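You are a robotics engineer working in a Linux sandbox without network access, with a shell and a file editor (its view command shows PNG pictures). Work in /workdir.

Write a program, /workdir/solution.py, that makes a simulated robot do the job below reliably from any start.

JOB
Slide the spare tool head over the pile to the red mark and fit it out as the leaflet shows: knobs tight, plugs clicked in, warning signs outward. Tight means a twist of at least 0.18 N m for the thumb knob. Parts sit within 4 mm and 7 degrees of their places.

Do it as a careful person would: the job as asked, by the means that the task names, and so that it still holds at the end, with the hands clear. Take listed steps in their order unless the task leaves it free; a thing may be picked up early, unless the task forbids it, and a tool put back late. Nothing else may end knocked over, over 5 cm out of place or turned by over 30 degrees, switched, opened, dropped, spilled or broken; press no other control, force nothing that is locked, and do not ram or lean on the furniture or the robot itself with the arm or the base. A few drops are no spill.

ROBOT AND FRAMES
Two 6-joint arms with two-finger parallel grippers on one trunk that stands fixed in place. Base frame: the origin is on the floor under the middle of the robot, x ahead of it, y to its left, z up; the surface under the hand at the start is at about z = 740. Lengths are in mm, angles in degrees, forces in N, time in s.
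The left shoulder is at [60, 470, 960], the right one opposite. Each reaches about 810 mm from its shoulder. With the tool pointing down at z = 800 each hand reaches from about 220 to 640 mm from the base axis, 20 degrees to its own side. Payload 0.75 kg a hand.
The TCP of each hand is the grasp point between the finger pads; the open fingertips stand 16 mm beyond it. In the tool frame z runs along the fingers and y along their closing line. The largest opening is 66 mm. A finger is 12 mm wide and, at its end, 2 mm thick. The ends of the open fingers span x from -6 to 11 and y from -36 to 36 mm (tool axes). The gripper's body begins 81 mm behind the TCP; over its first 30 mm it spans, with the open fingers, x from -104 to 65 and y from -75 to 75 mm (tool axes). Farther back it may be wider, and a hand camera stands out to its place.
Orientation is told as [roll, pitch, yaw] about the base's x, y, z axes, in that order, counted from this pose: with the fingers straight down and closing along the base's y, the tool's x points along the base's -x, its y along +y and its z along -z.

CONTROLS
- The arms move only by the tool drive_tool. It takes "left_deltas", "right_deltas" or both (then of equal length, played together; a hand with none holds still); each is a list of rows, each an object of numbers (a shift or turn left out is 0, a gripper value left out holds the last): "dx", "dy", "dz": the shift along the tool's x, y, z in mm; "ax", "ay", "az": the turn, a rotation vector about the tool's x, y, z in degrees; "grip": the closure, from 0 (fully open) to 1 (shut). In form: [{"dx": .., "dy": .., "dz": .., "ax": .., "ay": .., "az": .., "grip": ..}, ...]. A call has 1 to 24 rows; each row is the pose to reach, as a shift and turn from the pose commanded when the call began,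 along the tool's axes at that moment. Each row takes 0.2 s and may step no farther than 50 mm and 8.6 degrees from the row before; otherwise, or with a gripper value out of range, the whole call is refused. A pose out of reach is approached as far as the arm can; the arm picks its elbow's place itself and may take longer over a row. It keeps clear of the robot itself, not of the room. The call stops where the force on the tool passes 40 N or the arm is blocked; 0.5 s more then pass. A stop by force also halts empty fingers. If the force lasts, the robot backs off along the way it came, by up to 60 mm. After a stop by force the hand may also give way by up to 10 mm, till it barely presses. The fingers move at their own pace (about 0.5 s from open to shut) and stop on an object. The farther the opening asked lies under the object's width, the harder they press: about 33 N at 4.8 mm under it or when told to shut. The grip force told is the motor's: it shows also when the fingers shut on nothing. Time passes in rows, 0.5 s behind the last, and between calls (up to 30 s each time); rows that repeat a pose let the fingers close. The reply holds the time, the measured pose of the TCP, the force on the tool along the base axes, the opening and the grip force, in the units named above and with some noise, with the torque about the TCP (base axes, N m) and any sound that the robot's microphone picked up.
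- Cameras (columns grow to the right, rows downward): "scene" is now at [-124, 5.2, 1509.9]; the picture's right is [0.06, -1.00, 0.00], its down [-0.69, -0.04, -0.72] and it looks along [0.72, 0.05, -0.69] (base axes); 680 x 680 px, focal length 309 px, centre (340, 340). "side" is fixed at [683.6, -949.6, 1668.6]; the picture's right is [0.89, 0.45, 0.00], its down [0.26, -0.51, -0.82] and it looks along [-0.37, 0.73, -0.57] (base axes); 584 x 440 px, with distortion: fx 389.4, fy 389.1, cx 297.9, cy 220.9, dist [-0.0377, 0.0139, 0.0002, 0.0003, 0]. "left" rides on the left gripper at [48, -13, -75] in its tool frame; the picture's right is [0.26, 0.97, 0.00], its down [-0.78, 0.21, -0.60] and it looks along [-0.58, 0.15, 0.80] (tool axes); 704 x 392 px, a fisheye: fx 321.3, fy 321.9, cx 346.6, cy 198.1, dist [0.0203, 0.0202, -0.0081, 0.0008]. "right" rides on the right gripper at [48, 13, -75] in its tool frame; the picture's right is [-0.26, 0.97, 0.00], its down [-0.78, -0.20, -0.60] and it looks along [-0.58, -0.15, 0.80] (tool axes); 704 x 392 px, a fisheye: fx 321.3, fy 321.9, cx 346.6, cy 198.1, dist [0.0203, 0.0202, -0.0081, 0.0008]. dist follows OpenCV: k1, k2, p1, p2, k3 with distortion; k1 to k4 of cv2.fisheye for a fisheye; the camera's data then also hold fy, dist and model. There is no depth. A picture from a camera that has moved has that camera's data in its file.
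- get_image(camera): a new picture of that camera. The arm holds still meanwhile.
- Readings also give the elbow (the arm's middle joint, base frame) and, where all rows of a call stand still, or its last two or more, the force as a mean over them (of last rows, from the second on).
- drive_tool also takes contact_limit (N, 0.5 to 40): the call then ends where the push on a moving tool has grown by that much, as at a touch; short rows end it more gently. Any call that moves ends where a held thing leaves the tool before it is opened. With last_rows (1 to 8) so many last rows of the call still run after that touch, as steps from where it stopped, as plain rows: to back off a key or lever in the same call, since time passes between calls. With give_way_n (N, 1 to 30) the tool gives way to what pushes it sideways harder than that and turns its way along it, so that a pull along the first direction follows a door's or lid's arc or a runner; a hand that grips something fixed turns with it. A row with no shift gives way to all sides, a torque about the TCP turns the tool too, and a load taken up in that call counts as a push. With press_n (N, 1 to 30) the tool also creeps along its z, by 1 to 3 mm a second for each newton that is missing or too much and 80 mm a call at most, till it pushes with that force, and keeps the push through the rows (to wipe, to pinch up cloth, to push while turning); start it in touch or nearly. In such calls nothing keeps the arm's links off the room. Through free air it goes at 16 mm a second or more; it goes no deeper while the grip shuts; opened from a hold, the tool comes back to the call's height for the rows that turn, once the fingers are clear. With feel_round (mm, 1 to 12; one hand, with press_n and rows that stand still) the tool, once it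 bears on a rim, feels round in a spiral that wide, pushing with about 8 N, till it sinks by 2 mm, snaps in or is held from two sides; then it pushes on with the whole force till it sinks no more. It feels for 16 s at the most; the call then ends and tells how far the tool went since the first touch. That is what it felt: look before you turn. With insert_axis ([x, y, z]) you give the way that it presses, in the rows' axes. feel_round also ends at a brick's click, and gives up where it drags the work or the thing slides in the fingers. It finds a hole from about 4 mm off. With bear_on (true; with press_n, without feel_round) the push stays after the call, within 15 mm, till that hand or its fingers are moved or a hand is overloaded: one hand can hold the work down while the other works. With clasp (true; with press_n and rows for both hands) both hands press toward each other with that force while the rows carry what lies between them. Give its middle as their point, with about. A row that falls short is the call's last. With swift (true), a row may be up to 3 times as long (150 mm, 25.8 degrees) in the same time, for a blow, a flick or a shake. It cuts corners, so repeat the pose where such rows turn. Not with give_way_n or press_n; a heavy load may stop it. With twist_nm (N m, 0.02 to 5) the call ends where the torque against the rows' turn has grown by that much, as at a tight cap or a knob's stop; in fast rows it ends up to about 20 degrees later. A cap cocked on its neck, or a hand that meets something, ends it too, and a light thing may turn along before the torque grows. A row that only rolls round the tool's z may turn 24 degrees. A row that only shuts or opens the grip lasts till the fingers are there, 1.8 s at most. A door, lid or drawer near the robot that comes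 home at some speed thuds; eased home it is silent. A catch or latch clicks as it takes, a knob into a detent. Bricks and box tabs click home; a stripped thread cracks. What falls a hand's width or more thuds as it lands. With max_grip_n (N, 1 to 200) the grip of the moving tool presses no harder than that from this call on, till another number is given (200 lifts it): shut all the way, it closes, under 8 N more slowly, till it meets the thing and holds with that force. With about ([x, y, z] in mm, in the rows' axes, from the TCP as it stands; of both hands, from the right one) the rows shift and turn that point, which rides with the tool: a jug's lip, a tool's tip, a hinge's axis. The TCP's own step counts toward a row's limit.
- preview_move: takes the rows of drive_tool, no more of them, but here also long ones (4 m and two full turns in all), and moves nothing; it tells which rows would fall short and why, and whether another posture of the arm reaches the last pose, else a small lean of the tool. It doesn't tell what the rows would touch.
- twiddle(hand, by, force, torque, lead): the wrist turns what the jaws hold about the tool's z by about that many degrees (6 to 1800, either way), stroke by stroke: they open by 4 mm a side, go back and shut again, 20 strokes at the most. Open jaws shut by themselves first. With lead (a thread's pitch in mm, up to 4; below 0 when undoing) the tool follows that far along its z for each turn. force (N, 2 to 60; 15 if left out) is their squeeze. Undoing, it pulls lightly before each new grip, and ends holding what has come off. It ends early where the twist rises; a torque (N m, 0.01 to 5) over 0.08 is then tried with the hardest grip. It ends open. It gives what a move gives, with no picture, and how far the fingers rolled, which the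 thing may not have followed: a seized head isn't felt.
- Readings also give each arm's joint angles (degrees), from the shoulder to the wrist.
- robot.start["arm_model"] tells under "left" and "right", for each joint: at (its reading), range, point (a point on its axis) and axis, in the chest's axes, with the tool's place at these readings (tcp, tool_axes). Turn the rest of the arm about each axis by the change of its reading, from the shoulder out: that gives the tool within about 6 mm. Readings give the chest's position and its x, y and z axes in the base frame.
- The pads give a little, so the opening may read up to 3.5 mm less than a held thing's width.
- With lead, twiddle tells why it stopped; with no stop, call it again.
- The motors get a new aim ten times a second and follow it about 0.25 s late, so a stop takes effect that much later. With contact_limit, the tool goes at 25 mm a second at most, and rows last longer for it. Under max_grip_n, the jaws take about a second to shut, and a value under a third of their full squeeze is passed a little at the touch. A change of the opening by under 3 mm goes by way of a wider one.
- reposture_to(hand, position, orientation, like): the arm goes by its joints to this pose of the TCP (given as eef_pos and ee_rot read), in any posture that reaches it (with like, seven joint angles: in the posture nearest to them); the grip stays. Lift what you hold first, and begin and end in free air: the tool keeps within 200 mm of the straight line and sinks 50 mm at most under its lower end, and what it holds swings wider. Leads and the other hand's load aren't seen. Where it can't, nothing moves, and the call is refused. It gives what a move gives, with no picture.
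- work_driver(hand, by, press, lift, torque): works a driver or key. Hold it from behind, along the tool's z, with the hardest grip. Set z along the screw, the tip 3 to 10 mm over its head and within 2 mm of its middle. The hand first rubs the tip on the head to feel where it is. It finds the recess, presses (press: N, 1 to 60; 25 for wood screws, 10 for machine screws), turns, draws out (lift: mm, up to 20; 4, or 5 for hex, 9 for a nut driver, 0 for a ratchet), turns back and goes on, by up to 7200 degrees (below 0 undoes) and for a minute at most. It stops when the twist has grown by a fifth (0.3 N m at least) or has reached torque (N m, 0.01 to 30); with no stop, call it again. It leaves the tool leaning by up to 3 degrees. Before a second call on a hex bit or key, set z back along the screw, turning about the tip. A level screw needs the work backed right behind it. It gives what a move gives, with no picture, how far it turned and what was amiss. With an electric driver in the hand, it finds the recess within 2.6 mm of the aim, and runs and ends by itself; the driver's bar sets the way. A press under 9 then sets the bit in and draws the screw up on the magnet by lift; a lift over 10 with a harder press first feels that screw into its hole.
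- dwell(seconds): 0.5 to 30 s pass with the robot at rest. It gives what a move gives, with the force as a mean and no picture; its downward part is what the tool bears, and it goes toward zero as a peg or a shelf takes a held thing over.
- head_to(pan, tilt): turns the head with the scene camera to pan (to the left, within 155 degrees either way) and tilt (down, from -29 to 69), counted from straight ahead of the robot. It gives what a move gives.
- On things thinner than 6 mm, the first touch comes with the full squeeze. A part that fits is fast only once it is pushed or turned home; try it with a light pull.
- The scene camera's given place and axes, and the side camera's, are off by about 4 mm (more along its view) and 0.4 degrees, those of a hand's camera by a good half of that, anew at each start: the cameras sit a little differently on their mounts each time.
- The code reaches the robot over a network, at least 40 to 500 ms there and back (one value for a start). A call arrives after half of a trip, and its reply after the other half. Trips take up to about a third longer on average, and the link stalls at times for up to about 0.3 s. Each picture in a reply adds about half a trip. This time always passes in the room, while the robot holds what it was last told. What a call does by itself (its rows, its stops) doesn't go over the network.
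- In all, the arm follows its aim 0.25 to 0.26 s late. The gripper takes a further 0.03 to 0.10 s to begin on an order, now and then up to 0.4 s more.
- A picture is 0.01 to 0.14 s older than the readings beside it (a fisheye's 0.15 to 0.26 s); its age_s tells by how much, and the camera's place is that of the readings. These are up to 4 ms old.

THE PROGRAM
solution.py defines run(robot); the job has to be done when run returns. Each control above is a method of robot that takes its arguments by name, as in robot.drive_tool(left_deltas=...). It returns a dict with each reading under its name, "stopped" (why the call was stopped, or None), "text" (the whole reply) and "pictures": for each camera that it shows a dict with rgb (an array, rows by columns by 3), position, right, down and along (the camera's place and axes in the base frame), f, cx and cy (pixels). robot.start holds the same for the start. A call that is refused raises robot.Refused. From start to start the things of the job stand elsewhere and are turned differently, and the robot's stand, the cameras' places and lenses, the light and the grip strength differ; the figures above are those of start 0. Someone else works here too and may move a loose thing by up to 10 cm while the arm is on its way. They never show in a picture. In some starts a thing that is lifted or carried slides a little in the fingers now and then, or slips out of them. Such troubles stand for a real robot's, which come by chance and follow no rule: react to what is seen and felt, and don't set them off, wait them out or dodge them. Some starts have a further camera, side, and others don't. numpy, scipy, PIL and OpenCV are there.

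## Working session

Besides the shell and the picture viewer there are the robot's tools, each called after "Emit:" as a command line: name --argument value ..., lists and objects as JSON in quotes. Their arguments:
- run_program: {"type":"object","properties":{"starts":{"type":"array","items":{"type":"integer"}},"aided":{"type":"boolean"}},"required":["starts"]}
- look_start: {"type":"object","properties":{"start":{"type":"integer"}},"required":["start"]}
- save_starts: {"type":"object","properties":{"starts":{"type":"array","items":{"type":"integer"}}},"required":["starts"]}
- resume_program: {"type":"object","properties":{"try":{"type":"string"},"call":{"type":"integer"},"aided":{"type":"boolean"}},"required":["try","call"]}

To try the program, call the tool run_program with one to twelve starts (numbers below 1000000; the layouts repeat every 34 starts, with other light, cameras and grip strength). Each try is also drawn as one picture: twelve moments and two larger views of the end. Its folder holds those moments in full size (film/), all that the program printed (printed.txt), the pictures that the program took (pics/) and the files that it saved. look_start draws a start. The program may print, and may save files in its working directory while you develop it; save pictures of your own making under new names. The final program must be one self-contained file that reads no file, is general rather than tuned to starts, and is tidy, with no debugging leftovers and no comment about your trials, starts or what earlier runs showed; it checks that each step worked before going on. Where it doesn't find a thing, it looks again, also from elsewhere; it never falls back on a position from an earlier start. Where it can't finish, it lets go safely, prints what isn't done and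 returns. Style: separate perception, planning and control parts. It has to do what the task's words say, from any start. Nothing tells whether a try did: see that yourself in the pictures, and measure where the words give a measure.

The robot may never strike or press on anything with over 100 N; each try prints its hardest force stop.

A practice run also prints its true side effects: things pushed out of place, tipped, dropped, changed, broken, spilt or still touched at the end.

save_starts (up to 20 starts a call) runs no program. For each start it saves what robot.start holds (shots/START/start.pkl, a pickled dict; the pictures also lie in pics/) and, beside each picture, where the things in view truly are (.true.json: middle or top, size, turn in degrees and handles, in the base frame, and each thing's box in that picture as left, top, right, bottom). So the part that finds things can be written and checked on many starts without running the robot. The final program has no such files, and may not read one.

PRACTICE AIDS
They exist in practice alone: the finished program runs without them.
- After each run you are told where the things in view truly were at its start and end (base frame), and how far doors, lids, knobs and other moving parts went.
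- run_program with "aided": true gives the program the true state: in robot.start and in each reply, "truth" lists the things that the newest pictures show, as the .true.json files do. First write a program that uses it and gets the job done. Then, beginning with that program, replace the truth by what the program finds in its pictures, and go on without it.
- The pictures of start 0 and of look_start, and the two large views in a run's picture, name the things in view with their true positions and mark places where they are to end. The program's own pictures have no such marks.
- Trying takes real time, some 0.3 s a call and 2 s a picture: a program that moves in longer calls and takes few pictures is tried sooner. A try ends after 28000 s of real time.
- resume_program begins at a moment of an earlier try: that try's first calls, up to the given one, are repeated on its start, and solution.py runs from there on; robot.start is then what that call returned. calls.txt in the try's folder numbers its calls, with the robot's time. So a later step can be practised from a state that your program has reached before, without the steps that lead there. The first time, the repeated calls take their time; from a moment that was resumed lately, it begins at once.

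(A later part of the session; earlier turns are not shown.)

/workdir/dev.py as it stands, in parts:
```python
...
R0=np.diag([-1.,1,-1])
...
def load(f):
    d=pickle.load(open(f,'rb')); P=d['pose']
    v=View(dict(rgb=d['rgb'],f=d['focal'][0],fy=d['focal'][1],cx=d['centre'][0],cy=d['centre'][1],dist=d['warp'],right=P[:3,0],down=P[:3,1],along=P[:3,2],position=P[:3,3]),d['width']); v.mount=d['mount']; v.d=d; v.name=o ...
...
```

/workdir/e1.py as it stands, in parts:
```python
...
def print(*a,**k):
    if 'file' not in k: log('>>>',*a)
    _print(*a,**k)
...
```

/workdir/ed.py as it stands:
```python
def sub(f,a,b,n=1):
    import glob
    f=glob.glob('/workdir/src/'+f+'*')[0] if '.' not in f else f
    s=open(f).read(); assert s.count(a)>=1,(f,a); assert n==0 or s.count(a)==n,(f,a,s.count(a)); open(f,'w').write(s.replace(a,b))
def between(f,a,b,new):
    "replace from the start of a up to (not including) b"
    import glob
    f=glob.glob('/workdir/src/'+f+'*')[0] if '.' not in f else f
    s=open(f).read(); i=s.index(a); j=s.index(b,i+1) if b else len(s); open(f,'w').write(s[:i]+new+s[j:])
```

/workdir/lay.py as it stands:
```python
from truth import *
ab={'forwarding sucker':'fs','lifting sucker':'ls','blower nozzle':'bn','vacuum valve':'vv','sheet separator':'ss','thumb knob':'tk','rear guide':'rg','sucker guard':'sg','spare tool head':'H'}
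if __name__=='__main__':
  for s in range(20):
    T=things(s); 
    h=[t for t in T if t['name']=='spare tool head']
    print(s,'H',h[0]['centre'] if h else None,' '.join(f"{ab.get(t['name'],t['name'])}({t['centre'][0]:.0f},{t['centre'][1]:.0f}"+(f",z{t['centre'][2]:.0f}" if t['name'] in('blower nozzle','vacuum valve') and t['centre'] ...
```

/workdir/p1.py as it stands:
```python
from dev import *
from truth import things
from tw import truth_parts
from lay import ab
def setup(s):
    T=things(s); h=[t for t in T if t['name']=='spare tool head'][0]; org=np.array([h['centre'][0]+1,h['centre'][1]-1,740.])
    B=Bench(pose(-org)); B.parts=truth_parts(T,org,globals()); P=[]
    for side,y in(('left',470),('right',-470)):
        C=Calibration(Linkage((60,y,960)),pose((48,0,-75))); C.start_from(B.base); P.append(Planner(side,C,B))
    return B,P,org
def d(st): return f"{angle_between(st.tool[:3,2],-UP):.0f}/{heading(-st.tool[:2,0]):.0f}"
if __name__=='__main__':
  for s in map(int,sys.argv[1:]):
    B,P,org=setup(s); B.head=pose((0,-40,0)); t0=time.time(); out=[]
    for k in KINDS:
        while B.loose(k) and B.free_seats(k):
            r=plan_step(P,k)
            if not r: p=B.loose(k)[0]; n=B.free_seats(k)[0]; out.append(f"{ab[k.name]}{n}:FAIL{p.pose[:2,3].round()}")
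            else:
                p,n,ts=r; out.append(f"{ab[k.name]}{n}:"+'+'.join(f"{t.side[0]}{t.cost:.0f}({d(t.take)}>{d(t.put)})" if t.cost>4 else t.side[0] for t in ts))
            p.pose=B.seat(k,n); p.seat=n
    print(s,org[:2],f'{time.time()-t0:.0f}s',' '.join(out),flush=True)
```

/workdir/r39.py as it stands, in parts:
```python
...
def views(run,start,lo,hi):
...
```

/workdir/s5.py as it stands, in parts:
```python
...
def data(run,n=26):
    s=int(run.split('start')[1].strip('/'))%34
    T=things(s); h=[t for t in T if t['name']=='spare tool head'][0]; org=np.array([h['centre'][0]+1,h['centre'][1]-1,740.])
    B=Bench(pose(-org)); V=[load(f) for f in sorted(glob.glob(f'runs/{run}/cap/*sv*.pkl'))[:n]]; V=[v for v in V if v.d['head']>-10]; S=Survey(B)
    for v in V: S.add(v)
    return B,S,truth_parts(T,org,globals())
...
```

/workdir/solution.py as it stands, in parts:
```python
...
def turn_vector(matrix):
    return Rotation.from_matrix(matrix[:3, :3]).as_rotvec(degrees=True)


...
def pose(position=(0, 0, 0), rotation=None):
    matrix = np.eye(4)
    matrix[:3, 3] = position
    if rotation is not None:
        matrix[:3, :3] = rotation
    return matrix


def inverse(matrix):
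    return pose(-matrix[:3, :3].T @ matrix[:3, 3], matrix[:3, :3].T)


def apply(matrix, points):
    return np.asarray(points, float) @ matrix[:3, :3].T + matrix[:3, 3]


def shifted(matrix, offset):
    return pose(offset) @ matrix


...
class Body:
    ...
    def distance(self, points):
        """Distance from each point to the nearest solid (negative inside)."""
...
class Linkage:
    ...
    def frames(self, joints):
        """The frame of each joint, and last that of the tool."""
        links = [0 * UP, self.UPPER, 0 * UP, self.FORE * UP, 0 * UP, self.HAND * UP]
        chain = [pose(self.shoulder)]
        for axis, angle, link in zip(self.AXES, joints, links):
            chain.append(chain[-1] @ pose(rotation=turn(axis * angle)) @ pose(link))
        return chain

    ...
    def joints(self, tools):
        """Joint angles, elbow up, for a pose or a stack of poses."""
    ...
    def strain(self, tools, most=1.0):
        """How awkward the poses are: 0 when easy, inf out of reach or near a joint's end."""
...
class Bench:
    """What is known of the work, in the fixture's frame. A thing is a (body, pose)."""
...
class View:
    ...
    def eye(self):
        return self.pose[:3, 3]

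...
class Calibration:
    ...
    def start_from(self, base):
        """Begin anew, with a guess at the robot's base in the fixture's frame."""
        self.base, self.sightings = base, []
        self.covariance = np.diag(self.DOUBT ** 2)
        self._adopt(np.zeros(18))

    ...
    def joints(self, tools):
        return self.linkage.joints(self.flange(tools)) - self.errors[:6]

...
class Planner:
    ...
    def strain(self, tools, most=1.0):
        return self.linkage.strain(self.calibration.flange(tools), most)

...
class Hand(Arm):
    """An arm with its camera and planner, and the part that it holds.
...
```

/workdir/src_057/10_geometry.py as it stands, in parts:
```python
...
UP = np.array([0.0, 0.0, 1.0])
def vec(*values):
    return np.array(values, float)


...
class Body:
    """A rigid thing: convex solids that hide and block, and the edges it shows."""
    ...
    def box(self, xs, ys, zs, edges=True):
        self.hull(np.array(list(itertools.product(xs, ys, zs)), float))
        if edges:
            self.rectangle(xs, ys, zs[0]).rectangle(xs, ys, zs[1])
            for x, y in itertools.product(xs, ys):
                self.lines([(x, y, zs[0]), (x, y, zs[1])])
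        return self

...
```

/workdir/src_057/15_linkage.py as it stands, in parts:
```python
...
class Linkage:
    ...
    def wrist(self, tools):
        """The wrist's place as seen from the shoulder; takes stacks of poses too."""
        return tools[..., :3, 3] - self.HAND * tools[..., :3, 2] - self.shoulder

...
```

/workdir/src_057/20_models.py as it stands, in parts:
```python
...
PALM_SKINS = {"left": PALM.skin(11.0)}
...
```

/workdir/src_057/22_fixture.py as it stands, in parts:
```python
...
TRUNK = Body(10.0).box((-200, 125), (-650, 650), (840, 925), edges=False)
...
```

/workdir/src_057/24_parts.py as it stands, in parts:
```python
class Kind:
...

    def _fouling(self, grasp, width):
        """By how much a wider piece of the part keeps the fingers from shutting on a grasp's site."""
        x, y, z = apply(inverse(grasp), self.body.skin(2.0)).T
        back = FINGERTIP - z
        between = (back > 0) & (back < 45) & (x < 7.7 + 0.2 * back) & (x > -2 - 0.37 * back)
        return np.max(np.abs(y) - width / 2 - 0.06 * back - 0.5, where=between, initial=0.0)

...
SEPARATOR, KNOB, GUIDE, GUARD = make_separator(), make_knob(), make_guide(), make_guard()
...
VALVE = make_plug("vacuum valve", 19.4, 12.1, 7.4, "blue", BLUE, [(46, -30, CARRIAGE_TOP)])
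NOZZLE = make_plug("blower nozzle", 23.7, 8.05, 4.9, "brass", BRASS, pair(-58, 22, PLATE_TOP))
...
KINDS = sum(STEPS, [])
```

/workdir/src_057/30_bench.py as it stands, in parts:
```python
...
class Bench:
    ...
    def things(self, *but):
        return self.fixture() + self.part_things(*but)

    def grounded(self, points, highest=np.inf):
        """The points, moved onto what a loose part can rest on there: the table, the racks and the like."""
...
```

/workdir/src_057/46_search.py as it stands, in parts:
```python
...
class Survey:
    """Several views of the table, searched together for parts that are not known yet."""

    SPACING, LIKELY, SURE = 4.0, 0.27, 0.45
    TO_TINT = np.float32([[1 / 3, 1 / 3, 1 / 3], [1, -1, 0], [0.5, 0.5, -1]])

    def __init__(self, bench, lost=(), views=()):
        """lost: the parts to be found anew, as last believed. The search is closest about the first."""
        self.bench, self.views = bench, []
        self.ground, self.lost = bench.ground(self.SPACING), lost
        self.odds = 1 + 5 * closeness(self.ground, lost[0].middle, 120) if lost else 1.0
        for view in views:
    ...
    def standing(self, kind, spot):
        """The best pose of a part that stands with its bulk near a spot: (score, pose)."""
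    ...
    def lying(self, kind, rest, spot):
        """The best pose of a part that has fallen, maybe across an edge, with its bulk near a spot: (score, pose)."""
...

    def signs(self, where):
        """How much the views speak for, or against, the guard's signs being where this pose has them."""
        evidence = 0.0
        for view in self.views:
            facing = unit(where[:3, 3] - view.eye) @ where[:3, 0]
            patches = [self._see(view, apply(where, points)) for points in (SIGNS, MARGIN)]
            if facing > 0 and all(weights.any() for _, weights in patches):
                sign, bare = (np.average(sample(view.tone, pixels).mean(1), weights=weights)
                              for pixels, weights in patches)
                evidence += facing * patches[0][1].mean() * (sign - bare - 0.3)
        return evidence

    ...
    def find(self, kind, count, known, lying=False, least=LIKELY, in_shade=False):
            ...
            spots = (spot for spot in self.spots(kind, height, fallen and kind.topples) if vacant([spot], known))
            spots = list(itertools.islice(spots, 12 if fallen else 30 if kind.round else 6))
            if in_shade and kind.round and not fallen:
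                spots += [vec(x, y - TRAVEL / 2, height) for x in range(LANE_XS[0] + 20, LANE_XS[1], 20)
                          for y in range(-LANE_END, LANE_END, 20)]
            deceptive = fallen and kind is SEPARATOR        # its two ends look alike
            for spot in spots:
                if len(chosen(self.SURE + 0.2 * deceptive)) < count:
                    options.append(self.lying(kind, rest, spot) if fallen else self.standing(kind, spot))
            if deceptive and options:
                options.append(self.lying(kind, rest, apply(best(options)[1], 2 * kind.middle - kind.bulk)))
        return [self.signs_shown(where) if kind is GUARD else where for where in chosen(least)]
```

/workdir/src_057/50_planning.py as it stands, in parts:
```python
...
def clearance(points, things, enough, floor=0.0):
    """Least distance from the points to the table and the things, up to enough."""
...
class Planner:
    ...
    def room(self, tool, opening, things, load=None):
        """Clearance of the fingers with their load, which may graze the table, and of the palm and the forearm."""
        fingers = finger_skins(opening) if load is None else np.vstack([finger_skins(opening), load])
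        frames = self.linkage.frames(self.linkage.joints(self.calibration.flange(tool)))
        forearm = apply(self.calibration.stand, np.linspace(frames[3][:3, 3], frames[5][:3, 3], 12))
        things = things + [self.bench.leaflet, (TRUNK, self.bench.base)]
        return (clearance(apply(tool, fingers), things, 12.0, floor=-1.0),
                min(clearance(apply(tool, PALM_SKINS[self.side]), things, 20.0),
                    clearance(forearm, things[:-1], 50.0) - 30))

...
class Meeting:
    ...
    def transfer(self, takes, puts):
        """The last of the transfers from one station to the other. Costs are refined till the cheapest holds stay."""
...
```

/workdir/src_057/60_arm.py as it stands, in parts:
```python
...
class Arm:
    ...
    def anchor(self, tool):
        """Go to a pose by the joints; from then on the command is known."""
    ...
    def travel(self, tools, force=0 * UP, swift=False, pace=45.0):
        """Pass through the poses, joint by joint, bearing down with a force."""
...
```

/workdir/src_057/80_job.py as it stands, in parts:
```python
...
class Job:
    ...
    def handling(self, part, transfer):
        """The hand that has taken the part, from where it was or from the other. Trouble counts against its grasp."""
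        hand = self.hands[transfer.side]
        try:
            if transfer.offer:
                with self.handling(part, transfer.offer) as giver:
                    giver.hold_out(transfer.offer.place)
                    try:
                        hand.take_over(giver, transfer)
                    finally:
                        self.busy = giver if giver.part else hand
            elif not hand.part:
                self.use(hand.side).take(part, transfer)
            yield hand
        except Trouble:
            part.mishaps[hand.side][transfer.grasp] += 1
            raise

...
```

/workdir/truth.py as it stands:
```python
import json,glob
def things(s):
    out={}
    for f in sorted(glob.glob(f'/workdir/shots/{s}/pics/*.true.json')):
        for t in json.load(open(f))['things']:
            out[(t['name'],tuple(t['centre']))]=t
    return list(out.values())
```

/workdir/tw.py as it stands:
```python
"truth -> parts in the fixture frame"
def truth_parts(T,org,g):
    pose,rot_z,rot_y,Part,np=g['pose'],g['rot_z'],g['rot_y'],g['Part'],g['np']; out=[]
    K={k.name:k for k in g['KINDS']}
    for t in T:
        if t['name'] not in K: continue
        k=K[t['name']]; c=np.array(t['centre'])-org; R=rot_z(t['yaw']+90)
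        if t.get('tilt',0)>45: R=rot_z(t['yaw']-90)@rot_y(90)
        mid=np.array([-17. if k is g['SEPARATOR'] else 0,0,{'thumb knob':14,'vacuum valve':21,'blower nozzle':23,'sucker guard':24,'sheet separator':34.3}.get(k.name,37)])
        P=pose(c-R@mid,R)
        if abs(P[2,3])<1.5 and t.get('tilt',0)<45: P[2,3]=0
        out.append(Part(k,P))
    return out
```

View /workdir/v/a.png

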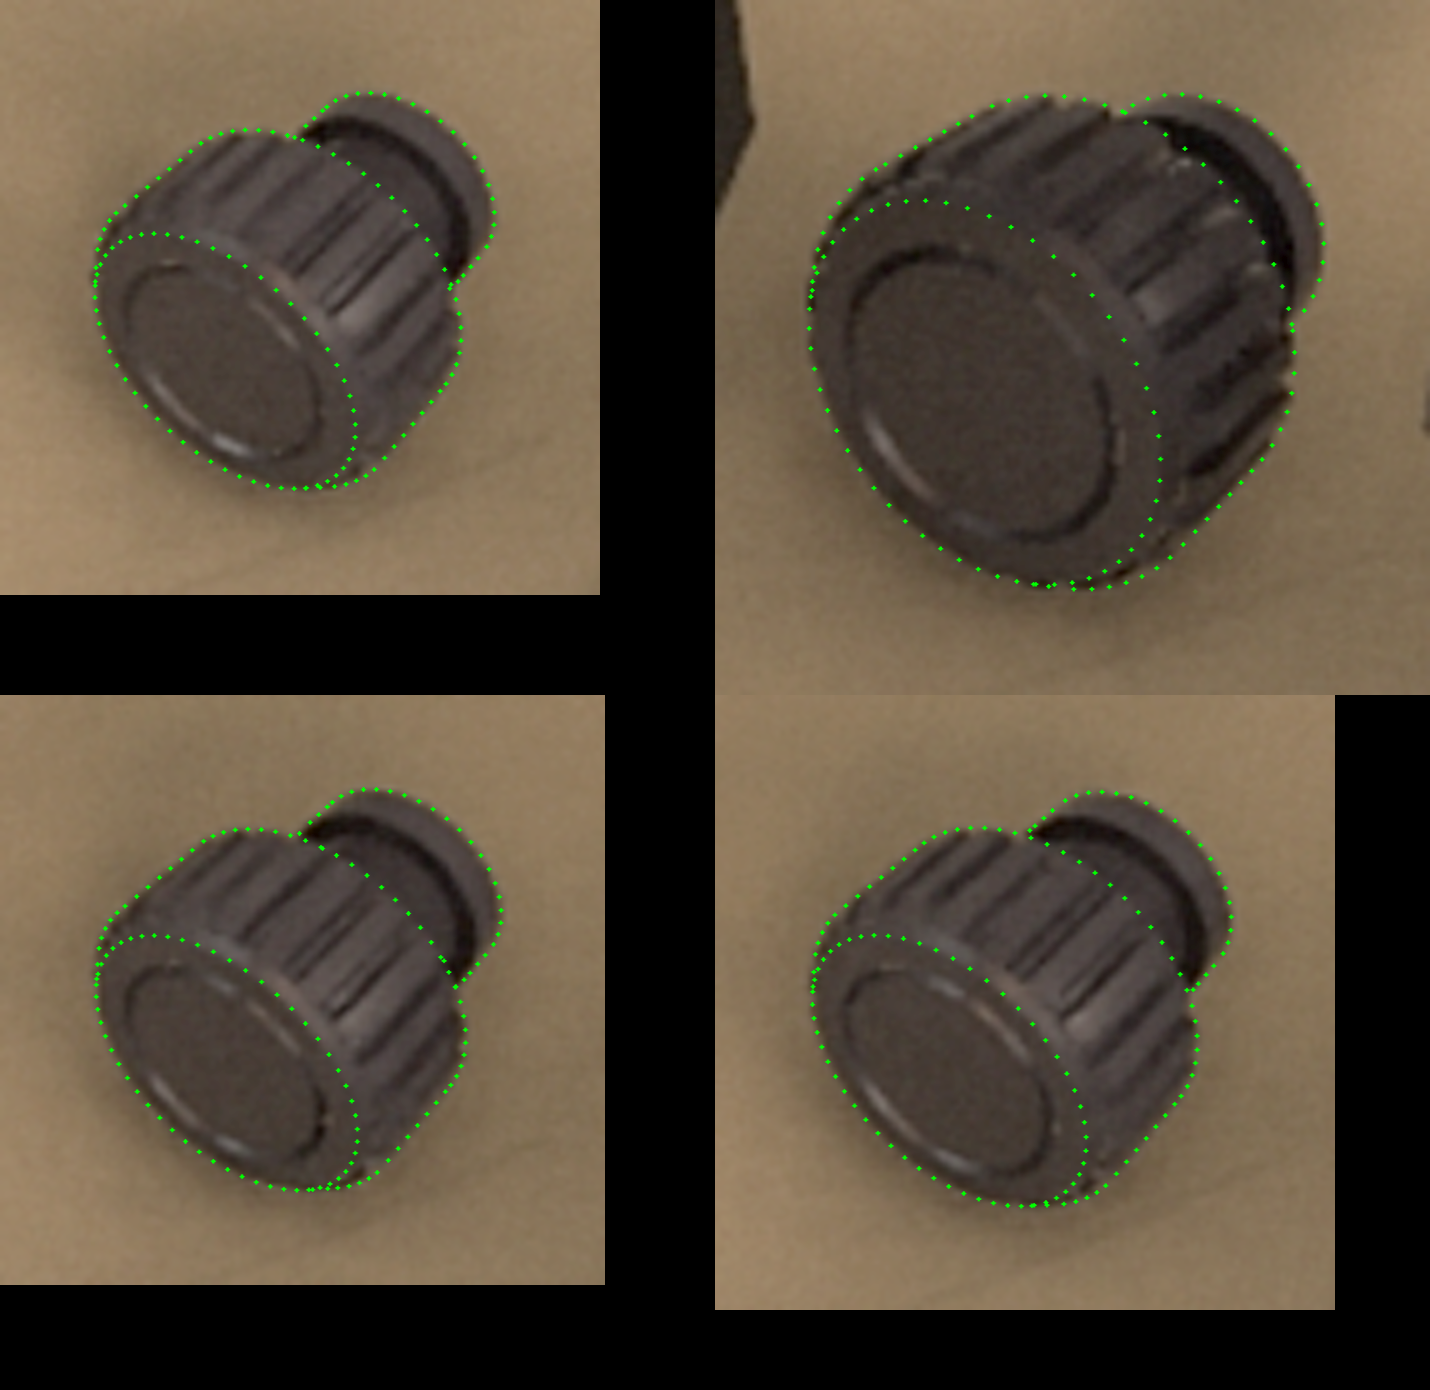

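```bash
cd /workdir; cat build.py; cat > pr1.py <<'EOF'
def run(robot):
    hand = Hand(robot, "right", Bench(np.eye(4)))
    hand.calibration.start_from(np.eye(4))
    u, _, vt = np.linalg.svd(np.c_[[0.2642, 0.9612, -0.0791], [0.3992, -0.0343, 0.9162], [0.878, -0.2737, -0.3927]])
    tool = pose((184.4, -291.8, 850.2), u @ vt) @ inverse(hand.calibration.read_mount)
    print(tool.round(2))
    hand.anchor(hand.rest)
    hand.travel([shifted(tool, (60, 0, 150)), shifted(tool, (0, 0, 30))])
    print(hand.reading["text"])
    for way in [(0, 0, -20), (0, 0, -30), (0, 0, -40), (5, 0, -50), (10, 0, -60), (20, -5, -70), (30, -5, -70), (40, -5, -70)]:
        step = inverse(hand.command) @ shifted(hand.command, way)
        row = dict(zip(("dx", "dy", "dz", "ax", "ay", "az"), map(float, np.r_[step[:3, 3], turn_vector(step)])))
        print(way, robot.preview_move(right_deltas=[row])["text"])
    print(hand.travel([shifted(tool, (5, -2, -10))]), hand.reading["text"])
    print(hand.travel([shifted(tool, (15, -6, -30))]), hand.reading["text"])
EOF
python build.py pr1.py; tail -5 solution.py; sed -n 124,166p src/60_arm.py; sed -n '/def strain/,/def /p' src/15_linkage.py
```

```text
import glob,sys
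def source(): return ''.join(open(f).read() for f in sorted(glob.glob('/workdir/src/*.py')))
def load(g):
    for f in sorted(glob.glob('/workdir/src/*.py')): exec(compile(open(f).read(),f,'exec'),g)
if __name__=='__main__':
    s=source()
    for f in sys.argv[1:]: s+='\n'+open(f).read()
    open('/workdir/solution.py','w').write(s.rstrip('\n')+'\n'); print(len(s.split('\n')),'lines')
3210 lines
        step = inverse(hand.command) @ shifted(hand.command, way)
        row = dict(zip(("dx", "dy", "dz", "ax", "ay", "az"), map(float, np.r_[step[:3, 3], turn_vector(step)])))
        print(way, robot.preview_move(right_deltas=[row])["text"])
    print(hand.travel([shifted(tool, (5, -2, -10))]), hand.reading["text"])
    print(hand.travel([shifted(tool, (15, -6, -30))]), hand.reading["text"])

    def anchor(self, tool):
        """Go to a pose by the joints; from then on the command is known."""
        self.command, self.adrift = self._aim(self._joints_for(tool)), False
        angles = Rotation.from_matrix(self.command[:3, :3] @ DOWNWARD).as_euler("xyz", degrees=True)
        try:
            self._note(self.robot.reposture_to(hand=self.side, position=self.command[:3, 3].tolist(),
                                               orientation=angles.tolist(), like=self.read("joint angles")))
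        except self.robot.Refused:
            self.command, self.adrift = self.read_tool, True

    def travel(self, tools, force=0 * UP, swift=False, pace=45.0):
        """Pass through the poses, joint by joint, bearing down with a force."""
        aims, last = [], self.joints
        for joints in self._joints_for(tools):
            change = joints - last
            sweep = self.linkage.jacobian(last + change / 2) @ change
            count = 1 + int(max(norm(sweep[:3]) / pace, norm(sweep[3:]) / (22 if swift else 8.3)))
            sense = (change / 0.1).clip(-1, 1)
            aims += [self._aim(last + change * (i + 1) / count, sense, force) for i in range(count)]
            last = joints
        return self.drive(aims + aims[-1:], swift=swift)

    def line(self, goal, pace=12.0):
        """Go to a pose in a straight line."""
        start = self.tool
        count = 1 + int(norm(goal[:3, 3] - start[:3, 3]) / pace)
        return self.travel([blend(start, goal, (i + 1) / count) for i in range(count)])

    def glide(self, shift, point=PINCH, pace=8.0):
        """Shift a point of the tool in a straight line, and leave the commanded turn as it is.

        This is the arm's steadiest motion. The rows are found by trying them on the
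        model of the joints.
        """
        command, joints, start = self.command, self.joints, apply(self.tool, point)
        lead, play = self._slack(joints)
        strain = self.linkage.joints(command) - lead - self.bias - joints
        joints = joints + strain.clip(-play, play) * self.CREEP * min(4.0, time.process_time() - self.read_at + 0.4)
        swing, heeded = self.linkage.jacobian(joints)[:3, 0], np.eye(3)
        if abs(shift @ unit(swing)) < 0.35:     # the waist is left in the middle of its play
            command, heeded = shifted(command, -strain[0] * swing), heeded - np.outer(unit(swing), unit(swing))
        aims, count = [], 1 + int(norm(shift) / pace)
    def strain(self, tools, most=1.0):
        """How awkward the poses are: 0 when easy, inf out of reach or near a joint's end."""
        _, shoulder, elbow, *wrist = np.moveaxis(self.joints(tools), -1, 0)
        roll, pitch, spin = np.abs(wrist)
        far, farther = (1 + (self.stretch(tools) - self.STRETCH) / span for span in (57, 20))
        loads = np.array([far, far, far, farther, farther, (shoulder - 55) / 13, (elbow - 135) / 17,
                          (roll - 50) / 55, (32 - pitch) / 18, (pitch - 105) / 17, (spin - 110) / 58])
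        return np.where(loads.max(0) <= most, (loads.clip(0) ** 2).sum(0) + (roll + spin) / 200, np.inf)

    def raised(self, tool, rise, spare):
```

Emit:
run_program --starts '[686]' --aided true

```text
start 686: the program ran to its end; ended at 9 s after 12 calls; force stops 0; side effects: none; picture: runs/059_start686/film.png
truly, at the start (base frame, mm): lifting sucker middle [517.0, 438.0, 777.0], turned -86.0 degrees; forwarding sucker middle [666.0, 248.0, 777.0], turned -93.0 degrees; sheet separator middle [432.0, -484.0, 774.0], turned 37.0 degrees; rear guide middle [445.0, -290.0, 777.0], turned -90.0 degrees; lifting sucker middle [268.0, 38.0, 777.0], turned 48.0 degrees; forwarding sucker middle [271.0, 203.0, 777.0], turned -108.0 degrees; sheet separator middle [641.0, -423.0, 774.0], turned -178.0 degrees; rear guide middle [445.0, -380.0, 777.0], turned -90.0 degrees; sucker guard middle [515.0, -335.0, 764.0], turned -90.0 degrees; blower nozzle middle [303.0, -14.0, 763.0], turned -1.0 degrees; thumb knob middle [313.0, -225.0, 754.0], turned 87.0 degrees; blower nozzle middle [310.0, -101.0, 763.0], turned -56.0 degrees; thumb knob middle [579.0, -290.0, 754.0], turned 141.0 degrees; vacuum valve middle [522.0, 226.0, 752.0], turned 168.0 degrees; spare tool head middle [439.0, 21.0, 836.0], slid to 0.0 (shut 0.0, open 40.0)
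truly, at the end (base frame, mm): lifting sucker middle [517.0, 438.0, 777.0], turned -86.0 degrees; forwarding sucker middle [666.0, 248.0, 777.0], turned -93.0 degrees; sheet separator middle [432.0, -484.0, 774.0], turned 37.0 degrees; rear guide middle [445.0, -290.0, 777.0], turned -90.0 degrees; lifting sucker middle [268.0, 38.0, 777.0], turned 48.0 degrees; forwarding sucker middle [271.0, 203.0, 777.0], turned -108.0 degrees; sheet separator middle [641.0, -423.0, 774.0], turned -178.0 degrees; rear guide middle [445.0, -380.0, 777.0], turned -90.0 degrees; sucker guard middle [515.0, -335.0, 764.0], turned -90.0 degrees; blower nozzle middle [303.0, -14.0, 763.0], turned -1.0 degrees; thumb knob middle [313.0, -225.0, 754.0], turned 87.0 degrees; blower nozzle middle [310.0, -101.0, 763.0], turned -56.0 degrees; thumb knob middle [579.0, -290.0, 754.0], turned 141.0 degrees; vacuum valve middle [522.0, 226.0, 752.0], turned 168.0 degrees; spare tool head middle [439.0, 21.0, 836.0], slid to 0.0 (shut 0.0, open 40.0)
truly, parts that move: spare tool head slides from 0 (shut) to 40 (open) mm: 0 at the start, 0 to 0 on the way, 0 at the end
 turned by [-9.0, 10.0, -7.0] degrees about the base axes)
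(5, 0, -50) right hand would fall short: row 1 (row 1: the arm would meet the robot's body; short by 12.0 mm and 0.0 degrees; no clear posture reaches the last pose from here; it does with the tool turned by [-9.0, 10.0, -7.0] degrees about the base axes)
(10, 0, -60) right hand would fall short: row 1 (row 1: the arm would meet the robot's body; short by 21.0 mm and 0.0 degrees; no clear posture reaches the last pose from here; it does with the tool turned by [-9.0, 10.0, -7.0] degrees about the base axes)
(20, -5, -70) right hand would fall short: row 1 (row 1: the arm would meet the robot's body; short by 30.0 mm and 0.0 degrees; another posture of the arm reaches the last pose)
(30, -5, -70) every row is in reach
(40, -5, -70) every row is in reach
True time_s: 8.4
left_eef_pos: [287.1, 40.1, 1076.1]
left_ee_rot: [0.8, 0.5, 0.0]
left_wrist_force: [-4.6, 8.0, -5.0]
left_moment: [-0.08, -0.11, 0.02]
left_width: 66.0
left_finger_force: 0.0
left_joint angles: [62.1, 30.1, 0.0, 43.2, 0.1, 107.7, 62.1]
left_elbow: [153.9, 291.0, 1190.0]
right_eef_pos: [265.0, -319.3, 801.4]
right_ee_rot: [-13.3, -27.6, 4.2]
right_wrist_force: [-0.2, 3.6, 5.9]
right_moment: [-0.28, -0.12, -0.18]
right_width: 66.0
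right_finger_force: 0.0
right_joint angles: [59.5, 8.0, 0.0, 148.5, -60.4, 35.1, 112.6]
right_elbow: [111.0, -383.1, 1249.0]
right joints allow a turn about the tool's z of: [50.0, -30.0]
chest position: [-0.0, -0.1, 960.0]
chest axes: [[1.0, 0.0, 0.0], [0.0, 1.0, 0.0], [0.0, 0.0, 1.0]]
head pan, tilt: [-3.1, 55.7]
False time_s: 9.2
left_eef_pos: [287.1, 40.1, 1076.1]
left_ee_rot: [0.8, 0.5, 0.0]
left_wrist_force: [-3.8, 7.3, -4.3]
left_moment: [-0.08, -0.14, 0.02]
left_width: 66.0
left_finger_force: 0.0
left_joint angles: [62.1, 30.1, 0.0, 43.2, 0.1, 107.7, 62.1]
left_elbow: [153.9, 291.0, 1190.0]
right_eef_pos: [264.9, -319.5, 801.2]
right_ee_rot: [-13.3, -27.5, 4.2]
right_wrist_force: [-0.1, 3.9, 6.0]
right_moment: [-0.3, -0.12, -0.15]
right_width: 66.0
right_finger_force: 0.0
right_joint angles: [59.5, 8.0, 0.0, 148.5, -60.5, 35.1, 112.6]
right_elbow: [111.0, -383.1, 1249.0]
right hand out of reach, approached as far as the arm can: row 1 (row 1: the arm would meet the robot's body; short by 23.0 mm and 1.0 degrees)
right joints allow a turn about the tool's z of: [50.0, -30.0]
chest position: [-0.0, -0.1, 960.0]
chest axes: [[1.0, 0.0, 0.0], [0.0, 1.0, 0.0], [0.0, 0.0, 1.0]]
head pan, tilt: [-3.1, 55.7]
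```

```bash
cd /workdir; cp solution_057.py solution.py; head -12 runs/059_start686/printed.txt; grep -n "PALM_SKINS" -B8 -A3 src/22_fixture.py src/20_models.py | head -60; sed -n 66,73p src/22_fixture.py; cat > r43.py <<'EOF'
from dev import *
S=pickle.load(open('shots/686/start.pkl','rb'))
class R: start=S
B=Bench(np.eye(4)); h=Hand(R,'right',B); h.calibration.start_from(np.eye(4))
T=pose((265,-319.3,801.4),Rotation.from_euler('xyz',[-13.3,-27.6,4.2],degrees=True).as_matrix()@R0)
for w in ((0,0,0),(20,-5,-40),(30,-5,-40),(0,0,30)):
    t=shifted(T,w); P=apply(t,PALM_SKINS['right']); d=TRUNK.distance(P); L=h.calibration.linkage
    fr=L.frames(L.joints(t)); print(w,d.min(),P[d.argmin()],PALM_SKINS['right'][d.argmin()],[f[:3,3].round() for f in fr[2:]],h.planner.strain(t))
EOF
python r43.py; ls runs/05[1-3]*/cap | head -30; cat s10.py | head -50
```

```text
[[-8.8000e-01  4.0000e-02  4.7000e-01  2.6095e+02]
 [-6.0000e-02  9.8000e-01 -2.0000e-01 -3.1619e+02]
 [-4.6000e-01 -2.0000e-01 -8.6000e-01  8.1020e+02]
 [ 0.0000e+00  0.0000e+00  0.0000e+00  1.0000e+00]]
time_s: 6.8
left_eef_pos: [287.0, 40.2, 1075.9]
left_ee_rot: [0.8, 0.5, 0.0]
left_wrist_force: [-5.2, 10.5, -4.7]
left_moment: [-0.11, -0.13, 0.03]
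left_width: 66.0
left_finger_force: 0.1
left_joint angles: [62.1, 30.1, 0.0, 43.2, 0.1, 107.6, 62.1]
src/20_models.py-39-    palm.hull(vec(*[(x, y, z) for x, z in ((-30, -112), (-64, -117), (-103, -101), (-112, -123),
src/20_models.py-40-                                           (-70, -143), (-30, -130)) for y in (-22, 22)]))
src/20_models.py-41-    palm.box((-32, 20), (-22, 22), (-150, -101)).box((-26, 26), (-27, 27), (-215, -150))
src/20_models.py-42-    return palm
src/20_models.py-43-
src/20_models.py-44-
src/20_models.py-45-FINGER, PALM = make_finger(), make_palm()
src/20_models.py-46-FINGER_SKIN = FINGER.skin(6.0)
src/20_models.py:47:PALM_SKINS = {"left": PALM.skin(11.0)}
src/20_models.py:48:PALM_SKINS["right"] = PALM_SKINS["left"] * (1, -1, 1)
src/20_models.py-49-
src/20_models.py-50-
src/20_models.py-51-def fingers_at(tool, width):
LANE_XS, LANE_END, RACKS_END = (95, 185), 225, 462      # the lane behind the frame; ends count from its middle
TABLE_XS, TABLE_YS = (-240, 300), (-570, 555)       # the part of the table that is searched

# In the base frame: the robot's trunk, and the table's height.
TRUNK = Body(10.0).box((-200, 125), (-650, 650), (840, 925), edges=False)
TRUNK.box((-200, 200), (-160, 160), (0, 880), edges=False)
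TABLE_TOP = 740.0
(0, 0, 0) 36.69938887809727 [ 155.93 -257.93  944.75] [  26.     27.   -186.56] [array([ 111., -383., 1249.]), array([ 111., -383., 1249.]), array([ 172., -280.,  974.]), array([ 172., -280.,  974.]), array([ 265., -319.,  801.])] 1.534909154024227
(20, -5, -40) 37.85456839700509 [ 162.43 -263.95  930.65] [  26.     20.25 -215.  ] [array([ 149., -345., 1225.]), array([ 149., -345., 1225.]), array([ 192., -285.,  934.]), array([ 192., -285.,  934.]), array([ 285., -324.,  761.])] 1.8830454946285347
(30, -5, -40) 47.70381433669435 [ 172.08 -273.85  932.71] [  26.     10.12 -215.  ] [array([ 154., -347., 1223.]), array([ 154., -347., 1223.]), array([ 202., -285.,  934.]), array([ 202., -285.,  934.]), array([ 295., -324.,  761.])] 1.7747050425778341
(0, 0, 30) 44.11851051905086 [ 169.12 -299.19  871.2 ] [ 65.    8.2 -83. ] [array([  92., -416., 1259.]), array([  92., -416., 1259.]), array([ 172., -280., 1004.]), array([ 172., -280., 1004.]), array([ 265., -319.,  831.])] 1.3258925822924588
runs/051_start20/cap:
001_sv.pkl
002_sv.pkl
003_sv.pkl
004_sv.pkl
005_sv.pkl
006_sv.pkl
007_sv.pkl
008_sv.pkl
009_sv.pkl
010_sv.pkl
011_sv.pkl
012_sv.pkl
013_sv.pkl
014_sv.pkl
015_sv.pkl
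016_sv.pkl
017_sv.pkl
018_sv.pkl
019_sv.pkl
020_sv.pkl
021_sv.pkl
022_sv.pkl
023_sv.pkl
024_sv.pkl
025_sv.pkl
026_sv.pkl
027_pre.pkl
028_pre.pkl
029_held.pkl
from s5 import *
import re
for d in sorted(glob.glob('runs/0[34]*')):
    if not os.path.exists(d+'/cap') or not os.path.exists(d+'/log.txt'): continue
    L=[l for l in open(d+'/log.txt') if l.startswith('== searched')][1:4]
    for l in L:
        w=l.split(); n,hi=int(w[2]),w[3]
        if not hi.isdigit(): continue
        hi=int(hi); V=[load(f) for f in sorted(glob.glob(d+'/cap/*sv*.pkl')) if hi-n<int(f[-10:-7])<=hi-n+3]
        if not V or 'head' not in V[0].d: continue
        B,_,P=data(d[5:],0); B.head=pose((0,-40,0))
        there=[(m[0],vec(*map(float,m[1].split()))) for m in re.findall(r'(\w\w)\[([-\d ]+)\](?!L)',l)]
        B.parts=[p for p in P if any(a==ab[p.kind.name] and norm(x[:2]-p.pose[:2,3])<5 for a,x in there)]
        S=Survey(B)
        for v in V: S.add(v)
        o=[]
        for p in B.parts:
            t,w=S._agreement(p.thing,shift_grid(3,1),1.2,5); t2,_=S._agreement((p.kind.body,shifted(p.pose,(-14,9,0))),shift_grid(3,1),1.2,5)
            if w>50: o.append(f'{ab[p.kind.name]}:{w:.0f}/{t.max()/w:.2f}/{t2.max()/w:.2f}')
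        print(d[5:],hi,' '.join(o))
```

```bash
cd /workdir; cat s5.py | head -30; cat > ed17.py <<'EOF'
from ed import *
sub('22','''# In the base frame: the robot's trunk, and the table's height.
TRUNK = Body(10.0).box((-200, 125), (-650, 650), (840, 925), edges=False)
TRUNK.box((-200, 200), (-160, 160), (0, 880), edges=False)
''','''# In the base frame: the beam that bears the arms, the robot's whole trunk, and the table's height.
BEAM = Body(10.0).box((-200, 125), (-650, 650), (840, 925), edges=False)
TRUNK = copy.deepcopy(BEAM).box((-200, 200), (-160, 160), (0, 880), edges=False)
''')
sub('50','''which may graze the table, and of the palm and the forearm."""''','''which may graze the table, and of palm, forearm and wrist."""''')
sub('50','''                    clearance(forearm, things[:-1], 50.0) - 30))''','''                    clearance(forearm, things[:-1], 50.0) - 30, BEAM.distance(frames[5][None, :3, 3])[0] - 70))''')
sub('46','''    def signs(self, where):''','''    def posed(self, kind, rest, spot):
        """The best pose of a part in one of its rests, with its bulk near a spot: (score, pose)."""
        return self.standing(kind, spot) if rest[2, 2] > 0.9 else self.lying(kind, rest, spot)

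    def vetted(self, kind, score, where):
        """A find, or a likelier pose there: (score, pose). It scores 0 if a part of another kind is likelier there."""
        def merit(option):      # a fallen part has more ways to fit by chance
            return option[0] * (1.0 if option[1][2, 2] > 0.9 else 0.85)

        if not kind.round or merit((score, where)) > self.CERTAIN:
            return score, where
        ground = self.bench.grounded(apply(where, [kind.bulk]))[0]
        readings = {other: max((self.posed(other, rest, ground + apply(rest, other.bulk)[2] * UP)
                                for rest in other.rests), key=merit) for other in KINDS if other.round}
        own = max((score, where), readings.pop(kind), key=merit)
        return own if 1.1 * merit(own) > max(map(merit, readings.values())) else (0.0, where)

    def signs(self, where):''')
sub('46','SPACING, LIKELY, SURE = 4.0, 0.27, 0.45','SPACING, LIKELY, SURE, CERTAIN = 4.0, 0.27, 0.45, 0.52')
sub('46','''                    options.append(self.lying(kind, rest, spot) if fallen else self.standing(kind, spot))
''','''                    score, where = self.posed(kind, rest, spot)
                    options.append(self.vetted(kind, score, where) if score > least else (score, where))
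''')
EOF
python ed17.py; cat > r44.py <<'EOF'
from s5 import *
ROUND=[k for k in KINDS if k.round]
def table(S,name,P):
    for p in P:
        if not p.kind.round: continue
        rest=p.kind.rests[0 if p.upright else 1]; g=S.bench.grounded(apply(p.pose,[p.kind.bulk]))[0]
        own=S.posed(p.kind,rest,apply(p.pose,p.kind.bulk))[0]
        if own>0.52 and p.upright:
            r=[(S.posed(k,k.rests[0],g+k.bulk[2]*UP)[0],k.name[:6],0) for k in ROUND if k is not p.kind]
        else: r=[(S.posed(k,q,g+apply(q,k.bulk)[2]*UP)[0]*(1 if i==0 else .85),k.name[:6],i) for k in ROUND for i,q in enumerate(k.rests) if not(k is p.kind and q is rest)]
        b=max(r); own*=1 if p.upright else .85
        print(name,p.kind.name[:6],'U' if p.upright else 'L',f'{own:.2f} rival {b[0]:.2f} {b[1]} {b[2]} ratio {b[0]/own:.2f}',flush=True)
for d in sorted(glob.glob('runs/05[123]*'))[int(sys.argv[1])::2]:
    B,V,P=data(d[5:],26); table(Survey(B,(),V),d[5:],P)
EOF
export OMP_NUM_THREADS=1 OPENBLAS_NUM_THREADS=1; timeout 15 python r44.py 0
```

```text
from dev import *
from truth import things
from tw import truth_parts
from lay import ab
def data(run,n=26):
    s=int(run.split('start')[1].strip('/'))%34
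    T=things(s); h=[t for t in T if t['name']=='spare tool head'][0]; org=np.array([h['centre'][0]+1,h['centre'][1]-1,740.])
    B=Bench(pose(-org)); V=[load(f) for f in sorted(glob.glob(f'runs/{run}/cap/*sv*.pkl'))[:n]]; V=[v for v in V if v.d['head']>-10]; S=Survey(B)
    for v in V: S.add(v)
    return B,S,truth_parts(T,org,globals())
if __name__=='__main__':
  for run in sys.argv[1:]:
    B,S,P=data(run); t0=time.time()
    print(run,len(S.views),'lane:',[(ab[p.kind.name],p.pose[:2,3].round()) for p in P if in_lane(p)])
    for k in [VALVE,NOZZLE,KNOB,FORWARDER,LIFTER]:
        o=[S.standing(k,vec(x,y,k.bulk[2])) for x in range(115,180,20) for y in range(-250,211,20)]
        tr=[sc for sc,w in o if any(p.kind is k and norm((p.pose-w)[:2,3])<4 for p in P)]
        fl=[(round(sc,2),w[:2,3].round()) for sc,w in o if all(norm((p.pose-w)[:2,3])>25 for p in P)]
        wr=[round(sc,2) for sc,w in o if any(p.kind is not k and norm((p.pose-w)[:2,3])<=25 for p in P)]
        print('  ',ab[k.name],'true',np.round(sorted(set(tr))[::-1][:3],2),'false',max(fl,key=lambda a:a[0]),'other part',max(wr,default=0))
    print(round(time.time()-t0,1))
```

```bash
cd /workdir; sed -i 's/B,V,P=data(d\[5:\],26); table(Survey(B,(),V),d\[5:\],P)/B,S,P=data(d[5:],26); table(S,d[5:],P)/' r44.py; export OMP_NUM_THREADS=1 OPENBLAS_NUM_THREADS=1; timeout 130 python r44.py 0 > a.txt 2>&1 & timeout 130 python r44.py 1 > b.txt 2>&1; wait; cat a.txt b.txt | wc -l; cat a.txt b.txt | awk '{print $NF, $0}' | sort -rn | head -30 | cut -d' ' -f2-; echo; cat a.txt b.txt | awk '$4<0.52' | wc -l;  cat a.txt b.txt | awk '$3=="L" || $4=="L"'
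```

```text
104
052_start28 vacuum L 0.44 rival 0.36 blower 1 ratio 0.81
052_start28 forwar U 0.37 rival 0.29 thumb  2 ratio 0.78
051_start24 thumb  U 0.47 rival 0.34 thumb  2 ratio 0.72
051_start24 vacuum U 0.59 rival 0.40 thumb  0 ratio 0.68
052_start31 vacuum U 0.64 rival 0.41 blower 0 ratio 0.65
053_start37 forwar U 0.43 rival 0.28 liftin 0 ratio 0.64
051_start22 forwar U 0.46 rival 0.29 liftin 0 ratio 0.63
051_start20 forwar U 0.46 rival 0.29 liftin 0 ratio 0.63
053_start37 forwar U 0.46 rival 0.28 liftin 0 ratio 0.62
052_start26 forwar U 0.50 rival 0.29 liftin 0 ratio 0.58
051_start20 vacuum U 0.64 rival 0.37 blower 0 ratio 0.58
052_start31 forwar U 0.43 rival 0.24 liftin 0 ratio 0.57
052_start29 forwar U 0.50 rival 0.29 liftin 0 ratio 0.57
052_start27 forwar U 0.52 rival 0.30 liftin 0 ratio 0.57
052_start26 liftin U 0.64 rival 0.37 forwar 0 ratio 0.57
051_start24 liftin U 0.53 rival 0.31 thumb  0 ratio 0.57
052_start27 blower U 0.49 rival 0.27 blower 1 ratio 0.56
051_start25 liftin U 0.54 rival 0.30 thumb  0 ratio 0.56
053_start37 blower U 0.46 rival 0.25 vacuum 0 ratio 0.55
051_start22 thumb  U 0.63 rival 0.34 vacuum 0 ratio 0.54
051_start21 forwar U 0.49 rival 0.27 liftin 0 ratio 0.54
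052_start26 forwar U 0.49 rival 0.26 liftin 0 ratio 0.53
051_start25 vacuum U 0.69 rival 0.36 blower 0 ratio 0.53
051_start22 liftin U 0.44 rival 0.23 blower 0 ratio 0.53
051_start22 forwar U 0.44 rival 0.23 liftin 0 ratio 0.53
052_start29 forwar U 0.54 rival 0.28 liftin 0 ratio 0.52
051_start24 liftin U 0.51 rival 0.26 blower 0 ratio 0.52
051_start20 forwar U 0.56 rival 0.29 liftin 0 ratio 0.52
053_start37 liftin U 0.59 rival 0.30 blower 0 ratio 0.50
052_start29 liftin U 0.55 rival 0.28 blower 0 ratio 0.50

25
052_start28 vacuum L 0.44 rival 0.36 blower 1 ratio 0.81
```

```bash
cd /workdir; cat > ed18.py <<'EOF'
from ed import *
sub('46','return own if 1.1 * merit(own) > max(','return own if merit(own) > max(')
sub('24','''    def _fouling(self, grasp, width):''','''    def alike(self, grasp):
        """How much trouble with one grasp tells against each: fully against itself, a little against like ones."""
        along = self.grasps[:, :3, 2]
        return np.maximum(np.arange(len(along)) == grasp, 0.4 * (along @ along[grasp] > 0.96))

    def _fouling(self, grasp, width):''')
sub('80','part.mishaps[hand.side][transfer.grasp] += 1','part.mishaps[hand.side] += part.kind.alike(transfer.grasp)')
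EOF
python ed18.py; cat > r45.py <<'EOF'
from r39 import *
def t(run,start,lo,hi,cases):
    B,V,org=views(run,start,lo,hi); S=Survey(B,(),V)
    for kind,i,xy in cases:
        k=vec(*xy,740)-org; rest=kind.rests[i]; s,w=S.posed(kind,rest,k+apply(rest,kind.bulk)[2]*UP); t0=time.time(); s2,w2=S.vetted(kind,s,w)
        print(start,lo,kind.name,i,xy,f'{s:.2f} -> {s2:.2f}',w2[:3,2],f'{time.time()-t0:.1f}s',flush=True)
t('057_start685',685,1,74,[(KNOB,0,(695,489)),(VALVE,0,(695,489)),(VALVE,0,(361,9)),(KNOB,1,(361,9)),(NOZZLE,0,(353,314))])
t('057_start685',685,405,409,[(KNOB,0,(316,-156))])
t('057_start686',686,388,392,[(KNOB,0,(291,-331))])
EOF
cat r34.py | head -20
export OMP_NUM_THREADS=1 OPENBLAS_NUM_THREADS=1; timeout 100 python r45.py > a.txt 2>&1 & timeout 100 python r40.py 057_start686 686 74 92 > b.txt 2>&1; wait; cat a.txt b.txt
```

```text
from r33 import *
def probe(B,P,p):
    st=Delivery(P,p).start; out=[]
    for s in st:
        for g in np.argsort(s.costs+s.floor):
            if out and s.costs[g]+s.floor[g]>min(out)[0]: break
            c=s.stance(g)
            if c.cost<np.inf: out.append((s.costs[g]+c.cost,s.planner.side,int(g),d(c),np.round(s.planner.room(c.tool,c.opening,s.things),1).tolist()))
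    return min(out) if out else None
if __name__=='__main__':
  for s in map(int,sys.argv[1:]):
    B,P=state(s,4)
    for k in (NOZZLE,VALVE):
        p=B.loose(k)[0]
        for q in B.parts:
            if q is not p and q.seat is None and q.kind in(NOZZLE,VALVE): q.pose=pose((250,400,0))
        for y in (-200,-150,-126,-100,-40,20,46,77,91,140):
            r=[]
            for yaw in (90,-90):
                p.pose=lie(k,(-100,y,0),yaw); p.pose=shifted(p.pose,(-90.3-apply(p.pose,k.skin)[:,0].max(),0,0)); r.append(probe(B,P,p))
685 1 thumb knob 0 (695, 489) 0.09 -> 0.00 [0. 0. 1.] 3.7s
685 1 vacuum valve 0 (695, 489) 0.41 -> 0.41 [0. 0. 1.] 3.2s
685 1 vacuum valve 0 (361, 9) 0.35 -> 0.00 [0. 0. 1.] 5.8s
685 1 thumb knob 1 (361, 9) 0.30 -> 0.68 [0. 0. 1.] 5.1s
685 1 blower nozzle 0 (353, 314) 0.37 -> 0.37 [0. 0. 1.] 5.0s
685 405 thumb knob 0 (316, -156) 0.34 -> 0.54 [-0.04  1.    0.  ] 3.7s
686 388 thumb knob 0 (291, -331) 0.21 -> 0.35 [-0.99  0.1   0.05] 3.2s
  find rear guide 2 (False, 0.27) [((445, -381, 777), 1.0, np.float64(0.52)), ((445, -290, 777), 1.0, np.float64(0.51))] 0.6
  find sucker guard 1 (False, 0.27) [((515, -336, 764), 1.0, np.float64(0.62))] 0.5
  find blower nozzle 2 (False, 0.27) [((310, -101, 763), 1.0, np.float64(0.71)), ((302, -14, 763), 1.0, np.float64(0.71))] 0.8
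  find vacuum valve 1 (False, 0.27) [] 5.5
  find forwarding sucker 2 (False, 0.27) [((666, 248, 777), 1.0, np.float64(0.44)), ((270, 204, 777), 1.0, np.float64(0.43))] 10.8
  find lifting sucker 2 (False, 0.27) [((268, 38, 777), 1.0, np.float64(0.64)), ((518, 439, 777), 1.0, np.float64(0.56))] 0.6
  find thumb knob 2 (False, 0.27) [((312, -225, 754), 1.0, np.float64(0.62)), ((580, -290, 754), 1.0, np.float64(0.61))] 0.7
  find sheet separator 2 (False, 0.27) [((641, -424, 774), 1.0, np.float64(0.63)), ((432, -484, 774), 1.0, np.float64(0.59))] 1.4
 view 77_right
 view 79_right
 view 82_right
  find vacuum valve 1 (False, 0.27) [] 0.6
  find vacuum valve 1 (True, 0.425) [((522, 227, 752), 0.0, np.float64(0.51))] 5.7
[('rear gu', (445, -381, 777), 1.0), ('rear gu', (445, -290, 777), 1.0), ('sucker ', (515, -336, 764), 1.0), ('blower ', (310, -101, 763), 1.0), ('blower ', (302, -14, 763), 1.0), ('forward', (666, 248, 777), 1.0), ('forward', (270, 204, 777), 1.0), ('lifting', (268, 38, 777), 1.0), ('lifting', (518, 439, 777), 1.0), ('thumb k', (312, -225, 754), 1.0), ('thumb k', (580, -290, 754), 1.0), ('sheet s', (641, -424, 774), 1.0), ('sheet s', (432, -484, 774), 1.0), ('vacuum ', (522, 227, 752), 0.0)]
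```

```bash
cd /workdir; cat r33.py | head -30; python build.py; awk 'length>120' solution.py; export OMP_NUM_THREADS=1 OPENBLAS_NUM_THREADS=1; timeout 200 python mock.py 6 > a.txt 2>&1 & timeout 200 python mock.py 8 > b.txt 2>&1; wait; tail -22 a.txt; tail -22 b.txt
```

```text
from rp import *
from p1 import setup,d
def state(s,upto):
    B,P,org=setup(s); B.head=pose((0,-40,0)); B.leaflet=LEAFLET,pose((195,-100,0),rot_z(-3))
    for k in KINDS[:upto]:
        for n,p in enumerate(B.loose(k)): p.seat=n; p.pose=B.seat(k,n)
    return B,P
def lie(kind,mid,yaw,flat=False):
    w=pose(rotation=rot_z(yaw))@(pose(rotation=turn((0,90,0))) if flat else kind.rests[1]); m=apply(w,kind.middle)
    return shifted(w,(mid[0]-m[0],mid[1]-m[1],mid[2]-m[2] if flat else 0))
def tell(P,k):
    t=time.time(); r=plan_step(P,k)
    if not r: print('no plan',round(time.time()-t)); return
    p,n,ts=r; print(n,[(t.side,t.grasp,round(t.cost,1),d(t.take),d(t.put),'room',np.round(P[SIDES.index(t.side)].room(t.take.tool,t.take.opening,P[0].bench.things(p)),1),t.take.opening-t.take.width,apply(t.place,k.middle).round()) for t in ts],round(time.time()-t))
    return r
if __name__=='__main__':
    B,P=state(32,4); B.loose(VALVE)[0].pose=lie(VALVE,(-90.7,85,21.9),10,True); tell(P,VALVE)
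    B0,H,V=replay('054_start33',33,keep=700); B0.head=pose((0,-40,0))
    B,P=state(33,5); a,b=sorted(B.loose(NOZZLE),key=lambda p:-p.pose[0,3]); a.seat=1; a.pose=B.seat(NOZZLE,1); b.pose=pose((-97,67,0))
    for nums in ([712,714],[745,747,749]):
        S=Survey(B,[b],[V[n] for n in nums]); rest=NOZZLE.rests[1]
        sp=S.spots(NOZZLE,8)[:3]; sc,w=S.lying(NOZZLE,rest,sp[0]); print(sp,sc,w[:3,2],apply(w,NOZZLE.middle))
        b.pose=w
        for i in range(3):
            r=tell(P,NOZZLE)
            if r: b.mishaps[r[2][0].side][r[2][0].grasp]+=1
        b.mishaps['left'][:]=0
3217 lines
The head stands at the mark and is fitted out.
The head stands at the mark and is fitted out.
```

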